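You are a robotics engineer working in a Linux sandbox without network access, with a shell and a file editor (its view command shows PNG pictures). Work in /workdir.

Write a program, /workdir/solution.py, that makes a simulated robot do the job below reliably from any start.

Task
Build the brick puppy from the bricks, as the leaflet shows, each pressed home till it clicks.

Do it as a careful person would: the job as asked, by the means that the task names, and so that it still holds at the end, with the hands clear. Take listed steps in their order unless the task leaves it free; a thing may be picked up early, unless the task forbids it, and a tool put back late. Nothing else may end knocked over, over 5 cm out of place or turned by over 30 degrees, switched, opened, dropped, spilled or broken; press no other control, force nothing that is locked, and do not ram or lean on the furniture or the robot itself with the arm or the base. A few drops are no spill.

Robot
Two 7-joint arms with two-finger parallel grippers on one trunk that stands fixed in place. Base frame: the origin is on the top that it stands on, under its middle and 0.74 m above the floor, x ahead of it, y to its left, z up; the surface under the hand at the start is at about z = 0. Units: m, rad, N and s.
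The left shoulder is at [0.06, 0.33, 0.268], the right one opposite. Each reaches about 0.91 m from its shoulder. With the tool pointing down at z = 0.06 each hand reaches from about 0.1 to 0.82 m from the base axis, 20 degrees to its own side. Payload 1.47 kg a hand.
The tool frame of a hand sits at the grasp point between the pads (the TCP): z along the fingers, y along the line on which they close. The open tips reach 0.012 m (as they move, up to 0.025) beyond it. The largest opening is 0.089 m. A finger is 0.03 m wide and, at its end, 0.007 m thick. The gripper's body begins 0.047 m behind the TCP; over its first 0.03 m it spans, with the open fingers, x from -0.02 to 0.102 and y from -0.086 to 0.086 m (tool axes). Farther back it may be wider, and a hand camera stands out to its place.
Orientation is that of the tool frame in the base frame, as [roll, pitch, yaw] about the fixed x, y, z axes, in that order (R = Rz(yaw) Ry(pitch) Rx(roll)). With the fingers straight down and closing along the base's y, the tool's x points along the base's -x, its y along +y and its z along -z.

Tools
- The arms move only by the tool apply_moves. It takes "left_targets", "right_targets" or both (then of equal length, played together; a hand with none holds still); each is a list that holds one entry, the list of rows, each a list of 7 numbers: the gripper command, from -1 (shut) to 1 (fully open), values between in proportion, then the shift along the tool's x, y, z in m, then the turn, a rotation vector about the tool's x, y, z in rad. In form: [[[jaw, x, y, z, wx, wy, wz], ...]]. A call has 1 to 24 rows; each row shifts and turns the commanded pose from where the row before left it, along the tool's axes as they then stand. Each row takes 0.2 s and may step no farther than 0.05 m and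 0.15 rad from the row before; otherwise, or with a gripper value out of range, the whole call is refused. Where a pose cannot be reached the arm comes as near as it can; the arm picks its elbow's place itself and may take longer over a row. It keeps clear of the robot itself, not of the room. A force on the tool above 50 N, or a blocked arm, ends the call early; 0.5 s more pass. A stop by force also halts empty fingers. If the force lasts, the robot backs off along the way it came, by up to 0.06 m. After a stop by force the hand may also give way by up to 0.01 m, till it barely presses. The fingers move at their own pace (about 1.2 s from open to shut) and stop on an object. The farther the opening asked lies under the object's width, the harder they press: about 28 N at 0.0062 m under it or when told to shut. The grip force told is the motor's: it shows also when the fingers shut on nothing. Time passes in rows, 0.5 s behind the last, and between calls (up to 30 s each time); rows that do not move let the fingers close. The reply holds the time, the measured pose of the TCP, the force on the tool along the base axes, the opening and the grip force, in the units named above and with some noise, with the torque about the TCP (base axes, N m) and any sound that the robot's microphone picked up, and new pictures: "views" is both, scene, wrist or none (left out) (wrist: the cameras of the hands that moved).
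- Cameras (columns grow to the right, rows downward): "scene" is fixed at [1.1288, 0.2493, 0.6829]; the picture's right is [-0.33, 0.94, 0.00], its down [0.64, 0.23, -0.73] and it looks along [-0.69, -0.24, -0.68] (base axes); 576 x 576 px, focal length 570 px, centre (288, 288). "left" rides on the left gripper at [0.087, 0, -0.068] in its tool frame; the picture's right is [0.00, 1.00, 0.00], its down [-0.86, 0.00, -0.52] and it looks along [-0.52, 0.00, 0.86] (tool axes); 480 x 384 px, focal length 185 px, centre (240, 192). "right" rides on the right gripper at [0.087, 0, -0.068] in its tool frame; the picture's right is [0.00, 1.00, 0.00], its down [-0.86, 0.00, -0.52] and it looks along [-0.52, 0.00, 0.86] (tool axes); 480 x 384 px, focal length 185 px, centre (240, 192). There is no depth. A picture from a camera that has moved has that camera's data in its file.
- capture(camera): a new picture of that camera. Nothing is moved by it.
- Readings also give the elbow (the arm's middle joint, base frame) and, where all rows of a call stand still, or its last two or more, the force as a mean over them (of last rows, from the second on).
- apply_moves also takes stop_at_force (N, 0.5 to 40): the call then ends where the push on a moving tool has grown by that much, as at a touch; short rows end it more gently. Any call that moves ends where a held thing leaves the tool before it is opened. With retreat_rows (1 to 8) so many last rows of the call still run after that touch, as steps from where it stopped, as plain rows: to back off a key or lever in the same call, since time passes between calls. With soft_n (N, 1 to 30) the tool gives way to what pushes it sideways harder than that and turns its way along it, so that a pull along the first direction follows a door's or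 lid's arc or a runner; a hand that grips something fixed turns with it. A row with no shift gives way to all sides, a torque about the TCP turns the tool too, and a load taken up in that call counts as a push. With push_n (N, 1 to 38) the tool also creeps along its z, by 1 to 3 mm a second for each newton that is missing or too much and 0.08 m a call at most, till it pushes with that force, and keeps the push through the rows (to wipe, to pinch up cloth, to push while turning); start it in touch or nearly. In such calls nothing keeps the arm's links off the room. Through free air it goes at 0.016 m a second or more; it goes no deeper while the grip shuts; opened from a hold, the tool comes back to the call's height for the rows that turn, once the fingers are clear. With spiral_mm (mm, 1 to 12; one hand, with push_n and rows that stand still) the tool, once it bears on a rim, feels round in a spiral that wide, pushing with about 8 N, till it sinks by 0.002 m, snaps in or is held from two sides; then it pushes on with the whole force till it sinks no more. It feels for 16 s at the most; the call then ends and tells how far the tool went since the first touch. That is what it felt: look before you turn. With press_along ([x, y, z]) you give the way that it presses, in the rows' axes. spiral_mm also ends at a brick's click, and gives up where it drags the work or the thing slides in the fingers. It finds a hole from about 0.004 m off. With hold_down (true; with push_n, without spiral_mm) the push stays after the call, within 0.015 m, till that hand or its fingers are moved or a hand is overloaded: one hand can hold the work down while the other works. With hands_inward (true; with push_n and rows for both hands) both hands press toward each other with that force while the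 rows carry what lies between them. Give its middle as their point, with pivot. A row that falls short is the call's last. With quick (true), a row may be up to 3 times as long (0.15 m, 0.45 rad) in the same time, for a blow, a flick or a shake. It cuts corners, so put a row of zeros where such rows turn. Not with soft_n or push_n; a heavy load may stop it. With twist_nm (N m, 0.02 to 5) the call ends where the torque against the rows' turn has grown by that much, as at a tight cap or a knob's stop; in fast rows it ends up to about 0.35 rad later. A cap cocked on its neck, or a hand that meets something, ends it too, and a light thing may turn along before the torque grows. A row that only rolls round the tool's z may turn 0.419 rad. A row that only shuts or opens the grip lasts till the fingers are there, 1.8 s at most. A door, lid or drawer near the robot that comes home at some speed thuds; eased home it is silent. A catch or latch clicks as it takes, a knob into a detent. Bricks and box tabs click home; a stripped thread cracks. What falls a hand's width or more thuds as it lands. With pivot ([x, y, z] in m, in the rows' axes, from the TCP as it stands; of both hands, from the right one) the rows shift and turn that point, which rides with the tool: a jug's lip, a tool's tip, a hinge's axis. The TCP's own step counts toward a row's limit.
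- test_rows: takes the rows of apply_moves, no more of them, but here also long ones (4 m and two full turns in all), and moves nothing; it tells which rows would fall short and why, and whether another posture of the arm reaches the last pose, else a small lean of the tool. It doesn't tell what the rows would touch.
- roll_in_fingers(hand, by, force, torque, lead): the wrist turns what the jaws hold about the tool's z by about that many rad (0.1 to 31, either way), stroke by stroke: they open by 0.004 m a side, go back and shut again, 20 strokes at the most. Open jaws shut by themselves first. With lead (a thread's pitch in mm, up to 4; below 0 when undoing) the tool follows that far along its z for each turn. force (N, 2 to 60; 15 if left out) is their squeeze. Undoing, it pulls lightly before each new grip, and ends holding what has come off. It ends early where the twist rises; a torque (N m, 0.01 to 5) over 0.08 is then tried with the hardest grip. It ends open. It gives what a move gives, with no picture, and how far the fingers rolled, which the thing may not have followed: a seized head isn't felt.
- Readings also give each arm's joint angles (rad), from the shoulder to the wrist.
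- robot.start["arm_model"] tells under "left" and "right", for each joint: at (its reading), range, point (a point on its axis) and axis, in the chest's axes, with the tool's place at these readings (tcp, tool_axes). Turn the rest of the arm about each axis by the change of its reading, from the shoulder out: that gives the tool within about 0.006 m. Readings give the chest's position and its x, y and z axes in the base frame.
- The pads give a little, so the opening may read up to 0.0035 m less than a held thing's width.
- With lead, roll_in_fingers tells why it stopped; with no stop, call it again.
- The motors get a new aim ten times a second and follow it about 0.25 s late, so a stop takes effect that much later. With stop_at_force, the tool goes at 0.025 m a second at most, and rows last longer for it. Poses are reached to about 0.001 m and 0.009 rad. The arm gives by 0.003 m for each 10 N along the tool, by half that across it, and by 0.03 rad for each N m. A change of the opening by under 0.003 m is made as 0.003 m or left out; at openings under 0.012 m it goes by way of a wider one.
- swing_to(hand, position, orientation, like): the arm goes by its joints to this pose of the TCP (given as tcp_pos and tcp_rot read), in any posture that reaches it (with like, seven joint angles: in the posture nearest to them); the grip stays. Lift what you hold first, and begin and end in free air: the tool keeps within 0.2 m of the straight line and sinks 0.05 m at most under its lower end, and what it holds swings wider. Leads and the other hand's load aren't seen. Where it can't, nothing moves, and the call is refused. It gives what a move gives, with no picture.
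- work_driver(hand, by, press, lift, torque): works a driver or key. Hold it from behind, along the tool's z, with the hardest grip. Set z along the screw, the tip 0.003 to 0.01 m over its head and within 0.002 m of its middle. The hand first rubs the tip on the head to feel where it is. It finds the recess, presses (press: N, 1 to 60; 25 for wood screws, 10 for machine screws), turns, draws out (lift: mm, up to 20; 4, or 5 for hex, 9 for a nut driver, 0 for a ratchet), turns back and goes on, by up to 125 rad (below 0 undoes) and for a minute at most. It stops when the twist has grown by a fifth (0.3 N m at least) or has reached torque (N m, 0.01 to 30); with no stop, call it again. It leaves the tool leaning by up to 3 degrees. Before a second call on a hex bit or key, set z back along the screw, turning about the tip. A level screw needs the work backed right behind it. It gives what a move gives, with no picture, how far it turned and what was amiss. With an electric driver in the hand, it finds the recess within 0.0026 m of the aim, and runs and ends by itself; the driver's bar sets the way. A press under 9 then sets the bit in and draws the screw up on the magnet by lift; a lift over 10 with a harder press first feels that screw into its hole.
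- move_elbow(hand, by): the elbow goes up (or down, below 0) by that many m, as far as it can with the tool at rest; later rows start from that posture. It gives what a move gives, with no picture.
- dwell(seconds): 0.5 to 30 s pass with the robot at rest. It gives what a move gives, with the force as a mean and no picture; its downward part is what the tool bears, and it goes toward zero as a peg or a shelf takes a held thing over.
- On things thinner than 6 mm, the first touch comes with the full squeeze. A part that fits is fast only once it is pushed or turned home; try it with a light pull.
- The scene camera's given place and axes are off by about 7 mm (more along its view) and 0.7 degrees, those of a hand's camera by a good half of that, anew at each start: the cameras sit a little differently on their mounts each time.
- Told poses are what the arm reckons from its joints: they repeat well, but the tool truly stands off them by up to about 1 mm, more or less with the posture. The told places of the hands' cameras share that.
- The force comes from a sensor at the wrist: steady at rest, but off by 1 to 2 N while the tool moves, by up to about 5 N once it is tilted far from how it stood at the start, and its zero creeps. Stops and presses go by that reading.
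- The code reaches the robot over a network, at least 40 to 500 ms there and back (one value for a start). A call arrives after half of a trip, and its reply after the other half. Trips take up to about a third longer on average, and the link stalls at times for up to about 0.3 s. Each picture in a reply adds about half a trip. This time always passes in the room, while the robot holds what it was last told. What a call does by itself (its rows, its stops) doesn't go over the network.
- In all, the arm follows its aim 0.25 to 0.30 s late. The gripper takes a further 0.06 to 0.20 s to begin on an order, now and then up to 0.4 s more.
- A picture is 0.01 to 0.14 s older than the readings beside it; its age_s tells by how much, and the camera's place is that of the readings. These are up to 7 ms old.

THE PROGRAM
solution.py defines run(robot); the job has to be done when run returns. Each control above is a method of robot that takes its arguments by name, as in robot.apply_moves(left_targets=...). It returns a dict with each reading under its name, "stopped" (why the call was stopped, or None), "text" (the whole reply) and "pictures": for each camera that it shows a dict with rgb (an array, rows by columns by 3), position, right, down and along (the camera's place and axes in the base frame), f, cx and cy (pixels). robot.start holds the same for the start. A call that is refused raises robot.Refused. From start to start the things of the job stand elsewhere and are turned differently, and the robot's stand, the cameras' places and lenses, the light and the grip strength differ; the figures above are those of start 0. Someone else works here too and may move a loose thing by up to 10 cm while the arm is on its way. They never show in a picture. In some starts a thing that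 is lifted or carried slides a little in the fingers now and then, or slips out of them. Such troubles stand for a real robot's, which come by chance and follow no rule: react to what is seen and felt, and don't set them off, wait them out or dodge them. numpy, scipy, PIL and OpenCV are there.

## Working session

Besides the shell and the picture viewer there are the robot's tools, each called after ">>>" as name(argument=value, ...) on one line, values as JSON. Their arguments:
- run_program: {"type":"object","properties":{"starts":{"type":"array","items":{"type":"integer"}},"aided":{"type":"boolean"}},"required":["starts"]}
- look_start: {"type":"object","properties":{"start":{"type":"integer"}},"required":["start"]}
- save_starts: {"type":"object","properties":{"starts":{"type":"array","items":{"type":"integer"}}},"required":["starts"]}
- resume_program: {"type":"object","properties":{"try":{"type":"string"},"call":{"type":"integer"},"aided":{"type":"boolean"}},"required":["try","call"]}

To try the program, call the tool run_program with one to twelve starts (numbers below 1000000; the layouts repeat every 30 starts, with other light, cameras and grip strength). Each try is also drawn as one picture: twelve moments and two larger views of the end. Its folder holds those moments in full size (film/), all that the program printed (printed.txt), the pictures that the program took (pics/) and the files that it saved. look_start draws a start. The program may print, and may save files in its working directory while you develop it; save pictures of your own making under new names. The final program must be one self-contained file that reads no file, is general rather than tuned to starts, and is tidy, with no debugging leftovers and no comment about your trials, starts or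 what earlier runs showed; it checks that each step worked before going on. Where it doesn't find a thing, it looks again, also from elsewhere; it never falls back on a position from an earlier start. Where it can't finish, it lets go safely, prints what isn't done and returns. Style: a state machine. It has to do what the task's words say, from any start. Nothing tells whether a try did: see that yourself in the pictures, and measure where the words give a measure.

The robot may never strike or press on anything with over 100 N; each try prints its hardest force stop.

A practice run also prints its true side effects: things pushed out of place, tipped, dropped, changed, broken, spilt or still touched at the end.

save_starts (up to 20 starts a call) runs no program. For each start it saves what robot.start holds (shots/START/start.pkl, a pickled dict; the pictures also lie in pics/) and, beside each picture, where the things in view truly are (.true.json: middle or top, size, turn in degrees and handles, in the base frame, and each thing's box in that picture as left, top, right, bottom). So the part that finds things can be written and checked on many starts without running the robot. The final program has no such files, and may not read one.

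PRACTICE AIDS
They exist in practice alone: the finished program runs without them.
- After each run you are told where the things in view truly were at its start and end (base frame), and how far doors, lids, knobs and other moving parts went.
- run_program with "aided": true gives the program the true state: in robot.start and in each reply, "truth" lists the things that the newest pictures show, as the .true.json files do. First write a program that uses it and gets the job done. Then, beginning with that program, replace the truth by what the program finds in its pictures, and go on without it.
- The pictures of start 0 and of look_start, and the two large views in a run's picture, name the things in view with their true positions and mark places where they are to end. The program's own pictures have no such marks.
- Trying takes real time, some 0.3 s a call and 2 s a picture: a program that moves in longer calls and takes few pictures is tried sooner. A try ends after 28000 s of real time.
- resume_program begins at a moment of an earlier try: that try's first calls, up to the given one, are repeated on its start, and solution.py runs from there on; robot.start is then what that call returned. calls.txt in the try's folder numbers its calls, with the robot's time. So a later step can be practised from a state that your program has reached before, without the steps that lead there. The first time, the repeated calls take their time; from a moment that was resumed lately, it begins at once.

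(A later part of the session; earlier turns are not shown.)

```bash
cd /workdir && cat src/b_motion.py
```

```text
# ----------------------------------------------------------------------------------------------
# The arms: kinematics, shape and moves
# ----------------------------------------------------------------------------------------------

SHOULDER = np.array([0.06, -0.33, 0.268])
UPPER_ARM = np.array([0.0525, 0, 0.293])
FOREARM = np.array([-0.0775, 0, 0.3425])
WRIST = np.array([-0.076, 0, 0.247])
FLANGE_TO_TOOL = np.diag([-1.0, -1.0, 1.0])
POINTING_DOWN = np.diag([-1.0, 1.0, -1.0])
WIDEST = 0.0888
FINGER_HALF_WIDTH = 0.015
WRIST_SWIVELS = np.array([0, .06, -.06, .15, -.15, .3, -.3, .5, -.5, .8, -.8, 1.2, -1.2])

# Balls (x, y, z, radius) that cover links 1 to 6 of the right arm, each in its link's frame.
LINK_BALLS = [np.array(balls) for balls in (
    [(0, -.052, 0, .052)],
    [(0, -.045, .07, .052), (0, -.015, .13, .052), (0, 0, .19, .048)],
    [(.02, 0, .245, .055), (.0525, .045, .293, .052), (.0525, -.045, .293, .052)],
    [(-.05, 0, .07, .065), (-.0775, 0, .14, .048), (-.0775, 0, .21, .048)],
    [(0, .035, -.06, .045), (0, -.035, -.06, .045), (0, .04, 0, .045), (0, -.04, 0, .045)],
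    [(-.076, 0, -.005, .05), (-.076, 0, .055, .043)])]
INNER_BALLS = sum(map(len, LINK_BALLS[:2]))
ARM_BALLS = sum(map(len, LINK_BALLS[:4]))
HAND_BALLS = np.array([
    (0, .024, -.073, .03), (0, -.024, -.073, .03), (0, .015, -.11, .037), (0, -.015, -.11, .037),
    (0, 0, -.15, .044), (-.04, 0, -.103, .028), (.092, 0, -.083, .021), (.06, 0, -.105, .013)])


def tip_reach(opening):
    """How far the finger tips stand beyond the TCP."""
    return np.interp(opening, [0, .016, .032, .045, .06, .075, WIDEST],
                     [.0246, .0252, .0247, .0234, .0211, .0172, .0121])


def tool_balls(opening):
    """Balls that cover the gripper, in the tool frame."""
    tip, inner = tip_reach(opening), opening / 2
    finger = [(x, inner + y, tip - back, r) for x in (-.01, 0, .01)
              for y, back, r in ((.0035, .005, .005), (.006, .018, .007), (.007, .034, .008))]
    finger += [(0, inner + .014, tip - .053, .018), (0, .75 * inner + .04, 1.5 * tip - .088, .013)]
    finger = np.array(finger)
    return np.vstack([HAND_BALLS, finger, finger * [1, -1, 1, 1]])


def tool_rotation(heading, lean=0.0):
    """Fingers down, the camera facing the heading; a positive lean lifts the camera's side."""
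    return rot(2, heading) @ POINTING_DOWN @ rot(1, lean)


def turned(rotations, vectors):
    return np.einsum('...ij,...j->...i', rotations, vectors)


class Chain:
    """The kinematics of one arm. The left arm is the mirror image of the right."""

    def __init__(self, hand, limits):
        self.mirror = np.array([1.0, -1.0 if hand == 'left' else 1.0, 1.0])
        self.shoulder = SHOULDER * self.mirror
        self.limits = np.array(limits)

    def _links(self, q):
        axes, links = np.eye(3), []
        origin = np.broadcast_to(SHOULDER, q.shape[:-1] + (3,))
        for joint in range(6):
            if joint in (3, 4):
                origin = origin + axes @ (UPPER_ARM if joint == 3 else FOREARM)
            axes = axes @ rot(1 if joint % 2 else 2, q[..., joint])
            links.append((axes, origin))
        return links, (axes @ rot(2, q[..., 6]) @ FLANGE_TO_TOOL, origin + axes @ WRIST)

    def tool(self, q):
        axes, origin = self._links(np.asarray(q))[1]
        return pose(origin * self.mirror, axes * np.outer(self.mirror, self.mirror))

    def balls(self, q, carried):
        """Middles (postures, balls, 3) and radii of the arm's balls and those on its tool."""
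        links, tool = self._links(q)
        groups = LINK_BALLS + [carried * [*self.mirror, 1]]
        middles = [origin[:, None] + balls[:, :3] @ axes.transpose(0, 2, 1)
                   for (axes, origin), balls in zip(links + [tool], groups)]
        return np.concatenate(middles, axis=1) * self.mirror, np.vstack(groups)[:, 3]

    def postures(self, frames):
        """Joint angles (poses, choices, 7) that reach the poses, and how awkward each is."""
        frames = np.asarray(frames)
        flange = frames[:, :3, :3] * np.outer(self.mirror, self.mirror) @ FLANGE_TO_TOOL
        reach = frames[:, :3, 3] * self.mirror - SHOULDER
        across = np.cross(Z, reach - WRIST[2] * flange[:, :, 2])
        upright = np.arctan2(np.sum(across * flange[:, :, 0], 1), np.sum(across * flange[:, :, 1], 1))
        swivel, wrist_side, shoulder_side = (
            a.ravel() for a in np.meshgrid(WRIST_SWIVELS, (1, -1), (1, -1)))
        q7 = upright[:, None] + swivel
        axes6 = flange[:, None] @ rot(2, -q7)
        to_wrist = reach[:, None] - axes6 @ WRIST
        upper, fore = norm(UPPER_ARM), norm(FOREARM)
        bend = (norm(to_wrist) ** 2 - upper ** 2 - fore ** 2) / (2 * upper * fore)
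        straight = np.arctan2(UPPER_ARM[0], UPPER_ARM[2]) - np.arctan2(FOREARM[0], FOREARM[2])
        q4 = straight + np.arccos(bend.clip(-1, 1))
        in4 = rot(1, -q4) @ UPPER_ARM + FOREARM
        in6 = turned(axes6.swapaxes(-1, -2), to_wrist)
        fold = in4[..., 2] / np.hypot(in6[..., 0], in6[..., 2])
        q6 = wrist_side * np.arccos(fold.clip(-1, 1)) - np.arctan2(in6[..., 0], in6[..., 2])
        in5 = turned(rot(1, q6), in6)
        q5 = np.arctan2(0, in4[..., 0]) - np.arctan2(in5[..., 1], in5[..., 0])
        axes3 = axes6 @ rot(1, -q6) @ rot(2, -q5) @ rot(1, -q4)
        q1 = np.arctan2(shoulder_side * axes3[..., 1, 2], shoulder_side * axes3[..., 0, 2])
        q2 = shoulder_side * np.arccos(axes3[..., 2, 2].clip(-1, 1))
        q3 = np.arctan2(shoulder_side * axes3[..., 2, 1], -shoulder_side * axes3[..., 2, 0])
        q = np.stack([q1, q2, q3, q4, wrap(q5), wrap(q6), wrap(q7)], axis=-1)
        room = np.minimum(q - self.limits[:, 0], self.limits[:, 1] - q)
        cost = (0.6 * abs(q3) + 0.3 * abs(q[..., 4]) + 3 * (0.25 - room).clip(0).sum(-1)
                + 2 * (straight + 0.6 - q4).clip(0))
        usable = (bend < 0.994) & (abs(fold) < 0.995) & (room.min(-1) > 0.04) & (abs(q3) < 1.5)
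        return q, np.where(usable, cost, np.inf)


class Arm:
    """One arm: its latest readings, the pose it was last told (aim), and its moves."""

    def __init__(self, robot, hand):
        self.robot, self.hand = robot, hand
        self.chain = Chain(hand, robot.start['arm_model'][hand]['range'])
        self.jaw = 1.0
        self._read(robot.start)
        self.aim = self.tool

    def _read(self, reply):
        def reading(name):
            return np.array(reply[f'{self.hand}_{name}'], float)
        self.tool = pose(reading('tcp_pos'), Rotation.from_euler('xyz', reading('tcp_rot')).as_matrix())
        self.joints, self.force = reading('joint angles'), reading('ft_force')
        self.opening = float(reading('grip_width'))
        self.stopped = reply['stopped']
        self.clicked = any('heard' in line and 'click' in line for line in reply['text'].splitlines())

    def _rows(self, steps):
        return {f'{self.hand}_targets': [[[self.jaw, *map(float, step)] for step in steps]]}

    def _play(self, steps, **options):
        self._read(self.robot.apply_moves(**self._rows(steps), views='none', **options))

    @staticmethod
    def _line(start, goal, stride):
        shift, turn = goal[:3, 3] - start[:3, 3], turn_between(start, goal)
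        count = int(np.clip(np.ceil(max(norm(shift) / stride, norm(turn) / 0.12)), 1, 24))
        axes = start[:3, :3] @ Rotation.from_rotvec(np.outer(np.arange(count) / count, turn)).as_matrix()
        return [np.r_[a.T @ shift, turn] / count for a in axes]

    def can_slide(self, goal):
        answer = self.robot.test_rows(**self._rows(self._line(self.aim, goal, 0.02)))
        return 'fall short' not in answer['text']

    def slide(self, goal, stride=0.025, touch=None):
        """Goes straight to the pose; with touch, stops at that force. Tells if it got there."""
        self._play(self._line(self.aim, goal, stride), **({'stop_at_force': touch} if touch else {}))
        arrived = not self.stopped and norm(self.tool[:3, 3] - goal[:3, 3]) < 0.005
        self.aim = goal if arrived else self.tool
        return arrived

    def settle(self, goal, within=0.0004, tries=4):
        """Goes to the pose and trims the aim till the readings agree with it, seen from above."""
        if not self.slide(goal, 0.01):
            return False
        for _ in range(tries):
            miss = (goal[:3, 3] - self.tool[:3, 3]) * [1, 1, 0]
            if norm(miss) < within:
                break
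            self.slide(shifted(self.aim, 0.7 * miss))
        return True

    def swing(self, joints):
        """Goes to the posture by the joints. Tells if it got there."""
        goal = self.chain.tool(joints)
        try:
            self._read(self.robot.swing_to(
                hand=self.hand, position=goal[:3, 3].tolist(), like=joints.tolist(),
                orientation=Rotation.from_matrix(goal[:3, :3]).as_euler('xyz').tolist()))
        except self.robot.Refused:
            return False
        arrived = not self.stopped and norm(self.tool[:3, 3] - goal[:3, 3]) < 0.008
        self.aim = goal if arrived else self.tool
        return arrived

    def raise_elbow(self):
        try:
            self._read(self.robot.move_elbow(hand=self.hand, by=0.05))
        except self.robot.Refused:
            pass

    def set_jaws(self, opening):
        jaw = float(np.clip(2 * opening / WIDEST - 1, -1, 1))
        if abs(jaw - self.jaw) > 0.02:
            self.jaw = jaw
            self._play(np.zeros((2, 6)))

    def push(self, force, seconds):
        """Pushes along the tool with this force, and gives way sideways."""
        self._play(np.zeros((round(seconds / 0.2), 6)), push_n=force, soft_n=1)
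        self.aim = self.tool


# ----------------------------------------------------------------------------------------------
# Planning round the things in the room
# ----------------------------------------------------------------------------------------------

# The robot's fixed parts: boxes (pose, half sizes) and rods (end, end, radius).
POLE_BRACKET = (pose((-0.018, 0, 0.075)), np.array([0.083, 0.028, 0.015]))
POLE_RODS = [((0, 0, -0.02), (0, 0, 0.02), 0.05), ((0, 0, 0.08), (-0.2, 0, 0.85), 0.025)]
COLUMN_RADIUS = 0.05
TRAVEL_GAP = 0.02
JOINT_WEIGHTS = np.array([1, 1.5, 0.7, 1.2, 0.4, 0.4, 0.15])


def box_gap(points, frame, half):
    beyond = abs((points - frame[:3, 3]) @ frame[:3, :3]) - half
    return norm(beyond.clip(0)) + beyond.max(-1).clip(max=0)


def rod_gap(points, start, end, radius):
    along = np.subtract(end, start)
    share = ((points - start) @ along / (along @ along)).clip(0, 1)
    return norm(points - start - share[..., None] * along) - radius


def leaflet_gap(points, frame):
    x, y, z = np.moveaxis(apply(inverse(frame), points), -1, 0)
    back, up = LEAFLET_TOP / norm(LEAFLET_TOP)
    across = np.max([z * back - y * up, z - LEAFLET_TOP[1], y - LEAFLET_DEPTH], axis=0)
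    beyond = np.stack([abs(x) - LEAFLET_HALF_WIDTH, across], axis=-1)
    return norm(beyond.clip(0)) + beyond.max(-1).clip(max=0)


def column_rods(shoulder):
    foot = shoulder * [1, 1, 0]
    return [(foot, shoulder, COLUMN_RADIUS), (foot + (-0.04, 0, 0.04), foot + (-0.085, 0, 0.04), 0.025)]


def part_balls(part, grip):
    """Balls that cover a held part, in the tool frame."""
    xs = np.linspace(-1, 1, round(part.half[0] / 0.008)) * (part.half[0] - 0.008)
    middles = [(x, y, part.height / 2) for x in xs for y in (-0.008, 0.008)]
    return np.column_stack([apply(grip, middles), np.full(len(middles), 0.012)])


@dataclass(eq=False)
class Reach:
    """A tool pose for an arm, with the pose that it is approached from and the posture there."""
    arm: Arm
    goal: np.ndarray
    hover: np.ndarray
    joints: np.ndarray
    cost: float


class Space:
    """The room as one arm meets it, with its fingers and load as given."""

    def __init__(self, arm, other, room, boxes, carried):
        self.arm, self.chain, self.room, self.carried = arm, arm.chain, room, carried
        self.boxes = boxes + room.clutter + [POLE_BRACKET]
        self.rods = POLE_RODS + column_rods(other.chain.shoulder)
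        middles, radii = other.chain.balls(other.joints[None], tool_balls(other.opening)[::2])
        self.other = middles[0], radii + 0.015

    def gaps(self, q):
        """The least gap to anything, for each posture."""
        middles, radii = self.chain.balls(q, self.carried)
        gap = np.where(radii > 0.0125, middles[..., 2], np.inf)
        for normal, offset in self.room.walls:
            gap = np.minimum(gap, offset - middles[..., :2] @ normal)
        if self.room.leaflet is not None:
            gap = np.minimum(gap, leaflet_gap(middles, self.room.leaflet) - 0.006)
        for rod in self.rods:
            gap = np.minimum(gap, rod_gap(middles, *rod))
        outer = middles[:, ARM_BALLS:]
        near = [rod_gap(outer, *rod) for rod in column_rods(self.chain.shoulder)]
        near += [box_gap(outer, *box) for box in self.boxes]
        near += [norm(outer - middles[:, i, None]) - radii[i] + 0.01 for i in range(INNER_BALLS)]
        gap[:, ARM_BALLS:] = np.minimum(gap[:, ARM_BALLS:], np.min(near, axis=0))
        large = radii > 0.0125
        to_other = norm(middles[:, large, None] - self.other[0]) - self.other[1]
        gap[:, large] = np.minimum(gap[:, large], to_other.min(-1))
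        return (gap - radii).min(-1)

    def reaches(self, goals, hovers, least=0.003):
        """For each goal the best way to reach it from its hover pose, or None."""
        (at_goal, goal_cost), (at_hover, hover_cost) = map(self.chain.postures, (goals, hovers))
        cost = np.maximum(goal_cost, hover_cost)
        cost[abs(at_goal - at_hover).max(-1) > 0.9] = np.inf
        found = [None] * len(goals)
        ranked = np.argsort(cost, axis=1)
        for choices in (ranked[:, :1], ranked[:, 1:7]):
            pairs = [(i, j) for i, row in enumerate(choices) for j in row if np.isfinite(cost[i, j])
                     and (found[i] is None or found[i].cost > cost[i, j] + 0.3)]
            if not pairs:
                continue
            low, high = at_goal[tuple(zip(*pairs))], at_hover[tuple(zip(*pairs))]
            gaps = self.gaps(np.vstack([low, (2 * low + high) / 3, (low + 2 * high) / 3, high]))
            for (i, j), gap in zip(pairs, gaps.reshape(4, -1).T):
                total = cost[i, j] + 80 * max(0.0, least + 0.012 - gap.min())
                if gap.min() > least and gap[3] > 0.008 and (found[i] is None or total < found[i].cost):
                    found[i] = Reach(self.arm, goals[i], hovers[i], at_hover[i, j], total)
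        return found

    def _waypoints(self, start, goal, rng):
        """Postures to pass through: the two ends lifted, and random ones between them."""
        points = []
        for end in (start, goal):
            q, cost = self.chain.postures([shifted(self.chain.tool(end), up * Z)
                                           for up in (0.04, 0.09, 0.16, 0.26)])
            cost = 0.3 * cost + abs(q - end).sum(-1)
            points += [choices[c.argmin()] for choices, c in zip(q, cost) if np.isfinite(c.min())]
        between = start + rng.uniform(-0.1, 1.1, (90, 1)) * (goal - start)
        between[:, 6] = start[6] + rng.uniform(-0.1, 1.1, 90) * (goal[6] - start[6])
        noise = rng.normal(size=(90, 7)) * [1, 0.7, 0.5, 0.9, 0, 0.3, 1] * rng.uniform(0.1, 0.6, (90, 1))
        noise[:, 5] -= noise[:, 1] + noise[:, 3]
        limits = self.chain.limits
        return np.vstack(points + [(between + noise).clip(limits[:, 0] + 0.1, limits[:, 1] - 0.1)])

    def route(self, start, goal):
        """Postures that lead from start to goal in straight moves of the joints, or None."""
        ends = self.gaps(np.array([start, goal]))

        def margin(q):
            away = norm((q[:, None] - [start, goal]) * JOINT_WEIGHTS)
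            eased = ends - 0.003 + 0.02 * (away - 0.1).clip(0)
            return np.minimum(eased.min(-1), max(min(TRAVEL_GAP, ends.max()), 0.008))

        def passable(a, b):
            q = np.linspace(a, b, int(norm((b - a) * JOINT_WEIGHTS) / 0.025) + 3)
            return all(np.all(self.gaps(part) >= margin(part)) for part in (q[2::5], q))

        if passable(start, goal):
            return [goal]
        rng = np.random.default_rng(0)
        nodes = np.array([start, goal])
        for _ in range(2):
            more = self._waypoints(start, goal, rng)
            nodes = np.vstack([nodes, more[self.gaps(more) > margin(more)]])
            lengths = norm((nodes[:, None] - nodes) * JOINT_WEIGHTS) + 0.15
            checked = set()
            for _ in range(250):
                before = dijkstra(lengths, indices=0, return_predecessors=True)[1]
                path = [1]
                while path[0] > 0:
                    path.insert(0, before[path[0]])
                if path[0] < 0:
                    break
                for i, j in zip(path, path[1:]):
                    if (i, j) not in checked and not passable(nodes[i], nodes[j]):
                        lengths[i, j] = lengths[j, i] = np.inf
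                        break
                    checked.add((i, j))
                else:
                    return list(nodes[path[1:]])
        return None
```

```bash
cd /workdir && cat dev/lib0.py dev/mont.py dev/ortho.py; cat solution.py | head -120; ls runs runs/*
```

```text
import numpy as np, pickle, time
from scipy.spatial.transform import Rotation as Rot
np.set_printoptions(precision=4,suppress=True,linewidth=160)
def down(yaw):
    "tool pointing down, camera looking toward the heading yaw"
    return Rot.from_euler('z',yaw).as_matrix()@np.diag([-1.,1,-1])
def jaw(w): return float(np.clip(w/0.0888*2-1,-1,1))
class Arm:
    def __init__(s, robot, hand):
        s.r=robot; s.h=hand; s.upd(robot.start); s.jaw=1.0 if s.w>0.085 else (-1 if s.rep[hand+'_grip_force']>5 else jaw(s.w))
    def upd(s, rep):
        s.p=np.array(rep[s.h+'_tcp_pos']); s.R=Rot.from_euler('xyz',rep[s.h+'_tcp_rot']).as_matrix(); s.rep=rep
        s.w=rep[s.h+'_grip_width']; s.F=np.array(rep[s.h+'_ft_force'])
    def log(s,tag=''):
        rep=s.rep
        extra=[l for l in rep['text'].split('\n') if not l.startswith(('time','left','right','chest'))]
        print(tag,'t',rep['time'],s.h,s.p,'rpy',np.degrees(Rot.from_matrix(s.R@np.diag([-1.,1,-1])).as_euler('xyz')).round(2),'F',s.F,'T',rep[s.h+'_ft_torque'],'w',s.w,rep[s.h+'_grip_force'],(rep['stopped'] or '')[:60],[e[:250] for e in extra if e!=rep['stopped']])
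    def rows(s,rows,views='none',tag='',**kw):
        rows=[[float(v) for v in r] for r in rows]
        while rows:
            rep=s.r.apply_moves(**{s.h+'_targets':[rows[:24]]},views=views if len(rows)<=24 else 'none',**kw); rows=rows[24:]
        s.upd(rep); s.log(tag); return rep
    def go(s,p,R=None,step=0.04,tail=0,**kw):
        p=np.array(p,float); R=s.R if R is None else R
        rv=Rot.from_matrix(s.R.T@R).as_rotvec()
        n=int(max(1,np.ceil(np.linalg.norm(p-s.p)/step),np.ceil(np.linalg.norm(rv)/0.13)))
        rows=[]; Rc=s.R.copy()
        for i in range(n):
            rows.append([s.jaw,*(Rc.T@((p-s.p)/n)),*(rv/n)]); Rc=Rc@Rot.from_rotvec(rv/n).as_matrix()
        rows+=[[s.jaw,0,0,0,0,0,0]]*tail
        return s.rows(rows,tag='go '+str(p),**kw)
    def still(s,n=1,**kw): return s.rows([[s.jaw,0,0,0,0,0,0]]*n,tag='still',**kw)
    def grip(s,j,**kw): s.jaw=j; return s.still(2,**kw)
    def pic(s): return s.r.capture(camera=s.h)

    def fine(s,p,R,n=4):
        for i in range(n):
            s.go(p,R)
            if np.linalg.norm(s.p[:2]-p[:2])<0.0003 and abs(s.p[2]-p[2])<0.001: break
def swing(A,C,p,R,seed=None):
    b=np.array([0.06,0.33 if A.h=='left' else -0.33]); az=np.arctan2(*(np.array(p[:2])-b)[::-1])*(-1 if A.h=='left' else 1)
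    q,e=C.ik(np.array(p),R,[az,0,0,2,0,1,0] if seed is None else seed)
    rep=A.r.swing_to(hand=A.h,position=[float(v) for v in p],orientation=[float(v) for v in Rot.from_matrix(R).as_euler('xyz')],like=[float(v) for v in q])
    A.upd(rep); A.log('swing')
import sys,glob
from PIL import Image, ImageDraw
def mont(fs,out,cols=4,crop=None,scale=1):
    ims=[Image.open(f).convert('RGB') for f in fs]
    if crop: ims=[i.crop(crop) for i in ims]
    ims=[i.resize((int(i.width*scale),int(i.height*scale)),Image.LANCZOS) for i in ims]
    w=max(i.width for i in ims); h=max(i.height for i in ims)
    W=Image.new('RGB',(cols*w,((len(ims)+cols-1)//cols)*h))
    for j,im in enumerate(ims):
        ImageDraw.Draw(im).text((2,2),fs[j].split('/')[-1][:-4],fill=(255,255,0))
        W.paste(im,((j%cols)*w,(j//cols)*h))
    W.save(out)
if __name__=='__main__':
    mont(sys.argv[1:],'v/m.png')
import numpy as np, cv2, json, pickle
def things(i):
    th={}
    for c in ['scene','left','right']:
        for t in json.load(open(f'/workdir/shots/{i}/pics/000_{c}.true.json'))['things']:
            th[(t['name'],tuple(t['centre']))]=t
    return list(th.values())
if __name__=='__main__':
  out=[]
  for i in [0,1,4,7,2,19,3,16,22,25,15,17]:
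    s=pickle.load(open(f'shots/{i}/start.pkl','rb'))
    X,Y=np.meshgrid(np.arange(1.3,-0.7,-0.0045),np.arange(1.0,-1.0,-0.0045),indexing='ij')
    W=np.zeros(X.shape+(3,),np.uint8)
    for cam in ['left','right','scene']:
        c=s['pictures'][cam]
        P=np.dstack([X,Y,0*X])-c['position']
        z=P@c['along']; x=P@c['right']/z*c['f']+c['cx']-.5; y=P@c['down']/z*c['f']+c['cy']-.5
        h,w=c['rgb'].shape[:2]
        ok=(z>0)&(x>0)&(y>0)&(x<w-1)&(y<h-1 if cam=='scene' else y<340)
        im=cv2.remap(c['rgb'],x.astype('f4'),y.astype('f4'),cv2.INTER_LINEAR)
        W[ok]=im[ok]
    px=lambda p:(int((1.0-p[1])/0.0045),int((1.3-p[0])/0.0045))
    for sg in (1,-1): cv2.circle(W,px((0.06,0.33*sg)),14,(255,0,0),1); cv2.circle(W,px((0.06,0.33*sg)),int(0.71/0.0045),(255,0,0),1)
    for t in things(i):
        cv2.circle(W,px(t['centre']),2,(255,0,255),-1)
    cv2.putText(W,str(i),(5,20),0,0.7,(255,255,0),2)
    out.append(W)
  cv2.imwrite('v/m.png',np.vstack([np.hstack(out[k:k+4]) for k in (0,4,8)])[...,::-1])
import numpy as np, pickle, time
from scipy.spatial.transform import Rotation as Rot
np.set_printoptions(precision=4,suppress=True,linewidth=160)
def down(yaw):
    "tool pointing down, camera looking toward the heading yaw"
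    return Rot.from_euler('z',yaw).as_matrix()@np.diag([-1.,1,-1])
def jaw(w): return float(np.clip(w/0.0888*2-1,-1,1))
class Arm:
    def __init__(s, robot, hand):
        s.r=robot; s.h=hand; s.upd(robot.start); s.jaw=1.0 if s.w>0.085 else (-1 if s.rep[hand+'_grip_force']>5 else jaw(s.w))
    def upd(s, rep):
        s.p=np.array(rep[s.h+'_tcp_pos']); s.R=Rot.from_euler('xyz',rep[s.h+'_tcp_rot']).as_matrix(); s.rep=rep
        s.w=rep[s.h+'_grip_width']; s.F=np.array(rep[s.h+'_ft_force'])
    def log(s,tag=''):
        rep=s.rep
        extra=[l for l in rep['text'].split('\n') if not l.startswith(('time','left','right','chest'))]
        print(tag,'t',rep['time'],s.h,s.p,'rpy',np.degrees(Rot.from_matrix(s.R@np.diag([-1.,1,-1])).as_euler('xyz')).round(2),'F',s.F,'T',rep[s.h+'_ft_torque'],'w',s.w,rep[s.h+'_grip_force'],(rep['stopped'] or '')[:60],[e[:250] for e in extra if e!=rep['stopped']])
    def rows(s,rows,views='none',tag='',**kw):
        rows=[[float(v) for v in r] for r in rows]
        while rows:
            rep=s.r.apply_moves(**{s.h+'_targets':[rows[:24]]},views=views if len(rows)<=24 else 'none',**kw); rows=rows[24:]
        s.upd(rep); s.log(tag); return rep
    def go(s,p,R=None,step=0.04,tail=0,**kw):
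        p=np.array(p,float); R=s.R if R is None else R
        rv=Rot.from_matrix(s.R.T@R).as_rotvec()
        n=int(max(1,np.ceil(np.linalg.norm(p-s.p)/step),np.ceil(np.linalg.norm(rv)/0.13)))
        rows=[]; Rc=s.R.copy()
        for i in range(n):
            rows.append([s.jaw,*(Rc.T@((p-s.p)/n)),*(rv/n)]); Rc=Rc@Rot.from_rotvec(rv/n).as_matrix()
        rows+=[[s.jaw,0,0,0,0,0,0]]*tail
        return s.rows(rows,tag='go '+str(p),**kw)
    def still(s,n=1,**kw): return s.rows([[s.jaw,0,0,0,0,0,0]]*n,tag='still',**kw)
    def grip(s,j,**kw): s.jaw=j; return s.still(2,**kw)
    def pic(s): return s.r.capture(camera=s.h)

    def fine(s,p,R,n=4):
        for i in range(n):
            s.go(p,R)
            if np.linalg.norm(s.p[:2]-p[:2])<0.0003 and abs(s.p[2]-p[2])<0.001: break
def swing(A,C,p,R,seed=None):
    b=np.array([0.06,0.33 if A.h=='left' else -0.33]); az=np.arctan2(*(np.array(p[:2])-b)[::-1])*(-1 if A.h=='left' else 1)
    q,e=C.ik(np.array(p),R,[az,0,0,2,0,1,0] if seed is None else seed)
    rep=A.r.swing_to(hand=A.h,position=[float(v) for v in p],orientation=[float(v) for v in Rot.from_matrix(R).as_euler('xyz')],like=[float(v) for v in q])
    A.upd(rep); A.log('swing')
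class Chain:
    def __init__(s, start, hand):
        m=start['arm_model'][hand]
        C=np.array(start['chest axes']).T; c=np.array(start['chest position'])
        s.at=np.array(m['at']); s.lim=np.array(m['range'])
        s.pt=np.array(m['point'])@C.T+c; s.ax=np.array(m['axis'])@C.T; s.ax/=np.linalg.norm(s.ax,axis=1)[:,None]
        s.p0=C@m['tcp']+c; s.R0=Rot.from_matrix(C@np.array(m['tool_axes']).T).as_matrix()
        s.K=[np.array([[0,-a[2],a[1]],[a[2],0,-a[0]],[-a[1],a[0],0]]) for a in s.ax]
    def fk(s,q):
        R=np.eye(3); t=np.zeros(3); P=[];A=[];Fr=[]
        for i in range(7):
            P.append(R@s.pt[i]+t); A.append(R@s.ax[i])
            d=q[i]-s.at[i]; Ri=np.eye(3)+np.sin(d)*s.K[i]+(1-np.cos(d))*s.K[i]@s.K[i]
            t=t+R@(s.pt[i]-Ri@s.pt[i]); R=R@Ri; Fr.append((R,t))
        return R@s.p0+t,R@s.R0,np.array(P),np.array(A)
    def jac(s,q):
        p,R,P,A=s.fk(q); return np.vstack([np.cross(A,p-P).T,A.T])
    def ik(s,p,R,q,n=60):
        q=np.array(q,float)
        for _ in range(n):
            pc,Rc,P,A=s.fk(q)
            e=np.r_[p-pc,0.3*Rot.from_matrix(R@Rc.T).as_rotvec(),-0.1*q[2]]
            J=np.vstack([np.cross(A,pc-P).T,0.3*A.T,0.1*np.eye(7)[2]])
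            d=np.linalg.solve(J.T@J+1e-5*np.eye(7),J.T@e); q=q+d*min(1,0.4/abs(d).max())
        return (q+np.pi)%(2*np.pi)-np.pi,np.linalg.norm(e)
def run(robot):
    R=Arm(robot,'right'); C=Chain(robot.start,'right')
    R.rows([[-1,0,0,0.001,0,0,0]]*8,stop_at_force=3)
    for i in range(9):
        R.rows([[-1,0,0,0.001,0,0,0]])
    R.rows([[-1,0,0,-0.005,0,0,0]])
    R.grip(jaw(0.045))
    R.rows([[R.jaw,0,0,-0.03,0,0,0]])
    R.go([0.35,-0.26,0.08]); R.grip(-1)
    data=[]
    for p,y in (([0.35,-0.26],2.5),([0.3,-0.08],3.0),([0.5,-0.2],3.0),([0.5,0.1],4.0),([0.28,-0.4],1.5)):
        swing(R,C,[*p,0.07],down(y))
        for mode in range(3):
            R.go([*p,0.03]); R.still(); p0=R.p.copy();F0=R.F.copy()
            R.rows([[-1,0,0,0.001,0,0,0]]*10,stop_at_force=3); p1=R.p.copy()
            if mode==0: R.rows([[-1,0,0,0.001,0,0,0]]*6+[[-1,0,0,0,0,0,0]]*2)
            if mode==1: R.still(8,push_n=20)
            if mode==2:
                try: R.still(8,push_n=20,soft_n=1)
                except robot.Refused as e: print('RES',e)
            print('RES',p,mode,'q',R.rep['right_joint angles'],'dp',(R.p-p1)*1000,'F',R.F-F0)
            R.rows([[-1,0,0,-0.02,0,0,0]])
            print('RES    after',(R.p-p1)*1000)
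        R.go([*p,0.07])
runs:
003_start8
004_start8
005_start8
006_start8
007_start8
008_start8

runs/003_start8:
calls.txt
film
film.png
pics
printed.txt
solution.py

runs/004_start8:
calls.txt
film
film.png
pics
printed.txt
solution.py

runs/005_start8:
calls.txt
film
film.png
pics
printed.txt
solution.py

runs/006_start8:
calls.txt
film
film.png
pics
printed.txt
solution.py

runs/007_start8:
calls.txt
film
film.png
printed.txt
solution.py

runs/008_start8:
calls.txt
film
film.png
printed.txt
solution.py
```

```bash
cd /workdir && ls runs/00[3-6]_start8/pics | head -100; cat shots/0/pics/000_scene.true.json | head -c 2500; cat shots/0/pics/000_right.json
```

```text
runs/003_start8/pics:
000_left.json
000_left.png
000_right.json
000_right.png
000_scene.json
000_scene.png
005_right.json
005_right.png
008_right.json
008_right.png
010_right.json
010_right.png
012_right.json
012_right.png
015_right.json
015_right.png
017_right.json
017_right.png
020_right.json
020_right.png
022_right.json
022_right.png
025_right.json
025_right.png
027_right.json
027_right.png
030_right.json
030_right.png
032_right.json
032_right.png
034_right.json
034_right.png
037_right.json
037_right.png

runs/004_start8/pics:
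000_left.json
000_left.png
000_right.json
000_right.png
000_scene.json
000_scene.png
046_right.json
046_right.png
048_right.json
048_right.png
049_right.json
049_right.png
050_right.json
050_right.png
053_right.json
053_right.png
054_right.json
054_right.png
057_right.json
057_right.png
060_right.json
060_right.png
069_right.json
069_right.png
072_right.json
072_right.png
072_scene.json
072_scene.png

runs/005_start8/pics:
000_left.json
000_left.png
000_right.json
000_right.png
000_scene.json
000_scene.png
076_scene.json
076_scene.png

runs/006_start8/pics:
000_left.json
000_left.png
000_right.json
000_right.png
000_scene.json
000_scene.png
005_left.json
005_left.png
007_left.json
007_left.png
010_left.json
010_left.png
012_left.json
012_left.png
016_left.json
016_left.png
029_right.json
029_right.png
138_right.json
138_right.png
{"time_s": 0.0, "things": [{"name": "green base plate", "centre": [0.547, -0.142, 0.005], "size": [0.192, 0.096, 0.011], "yaw": 12.0, "tilt": 0, "foot_top_z": [0.0, 0.011], "box": [135, 268, 221, 356]}, {"name": "white two-by-two brick", "centre": [0.624, 0.1, 0.012], "size": [0.032, 0.032, 0.023], "yaw": -107.0, "tilt": 0, "foot_top_z": [0.0, 0.023], "box": [289, 363, 319, 394]}, {"name": "white two-by-two brick", "centre": [0.384, 0.133, 0.012], "size": [0.032, 0.032, 0.023], "yaw": -90.0, "tilt": 0, "foot_top_z": [0.0, 0.023], "box": [353, 269, 375, 292]}, {"name": "orange two-by-two brick", "centre": [0.276, 0.035, 0.012], "size": [0.032, 0.032, 0.023], "yaw": -96.0, "tilt": 0, "foot_top_z": [0.0, 0.023], "box": [317, 223, 338, 244]}, {"name": "brown two-by-three brick", "centre": [0.531, 0.2, 0.012], "size": [0.048, 0.032, 0.023], "yaw": 24.0, "tilt": 0, "foot_top_z": [0.0, 0.023], "box": [370, 334, 398, 366]}, {"name": "brown two-by-three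 brick", "centre": [0.137, 0.077, 0.012], "size": [0.048, 0.032, 0.023], "yaw": 50.0, "tilt": 0, "foot_top_z": [0.0, 0.023], "box": [353, 187, 379, 210]}, {"name": "white two-by-two brick", "centre": [0.547, 0.088, 0.012], "size": [0.032, 0.032, 0.023], "yaw": 40.0, "tilt": 0, "foot_top_z": [0.0, 0.023], "box": [299, 326, 325, 353]}, {"name": "brown two-by-two brick", "centre": [0.312, 0.247, 0.012], "size": [0.032, 0.032, 0.023], "yaw": 95.0, "tilt": 0, "foot_top_z": [0.0, 0.023], "box": [425, 257, 446, 279]}, {"name": "brown two-by-two brick", "centre": [0.698, 0.022, 0.012], "size": [0.032, 0.032, 0.023], "yaw": 3.0, "tilt": 0, "foot_top_z": [0.0, 0.023], "box": [220, 388, 250, 419]}, {"name": "white two-by-two sloped brick", "centre": [0.398, -0.136, 0.012], "size": [0.032, 0.032, 0.023], "yaw": -59.0, "tilt": 0, "foot_top_z": [0.0, 0.023], "box": [211, 243, 230, 264]}, {"name": "red two-by-two building plate", "centre": [0.511, -0.037, 0.005], "size": [0.032, 0.032, 0.011], "yaw": 170.0, "tilt": 0, "foot_top_z": [0.0, 0.011], "box": [234, 299, 260, 319]}, {"name": "brown two-by-four brick", "centre": [0.755, -0.155, 0.012], "size": [0.064, 0.032, 0.023], "yaw": 75.0, "tilt": 0, "foot_top_z": [0.0, 0.023], "box": [80, 380, 130, 424]}, {"name": "black two-by-four brick", "centre": [0.82, 0.02, 0.012], "size": [0.064, 0.032, 0.023], "yaw": 83.0, "tilt": 0, "foot_top_z": [0.0, 0.023], "box": [167, 455, 225, 503]}, {"name": "beige two-by-two sloped brick", "centre": [0.406, -0.028, 0.012], "size": [0.032, 0.032, 0.02{"position": [0.3337, -0.1921, 0.3199], "right": [-0.0005, 1.0, 0.0007], "down": [0.8551, 0.0001, 0.5185], "along": [0.5185, 0.0009, -0.8551], "f": 185.1, "cx": 240.0, "cy": 192.0, "age_s": 0.108}
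```

View /workdir/start0/pics/000_scene.png

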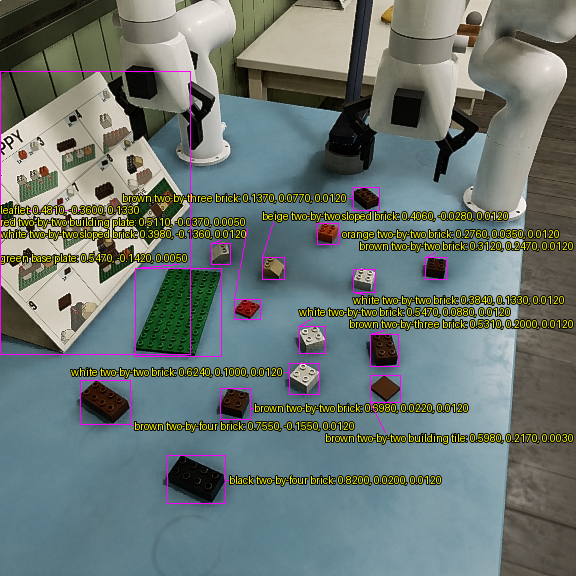

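```bash
cd /workdir && python dev/mont.py runs/003_start8/pics/0{05,08,10,12,15,17,20,22,25,27,30,32}_right.png && cp v/m.png v/m1.png && python dev/mont.py runs/003_start8/pics/0{34,37}_right.png runs/004_start8/pics/0{46,48,49,50,53,54,57,60,69,72}_right.png && cp v/m.png v/m2.png
```

```text
(no output)
```

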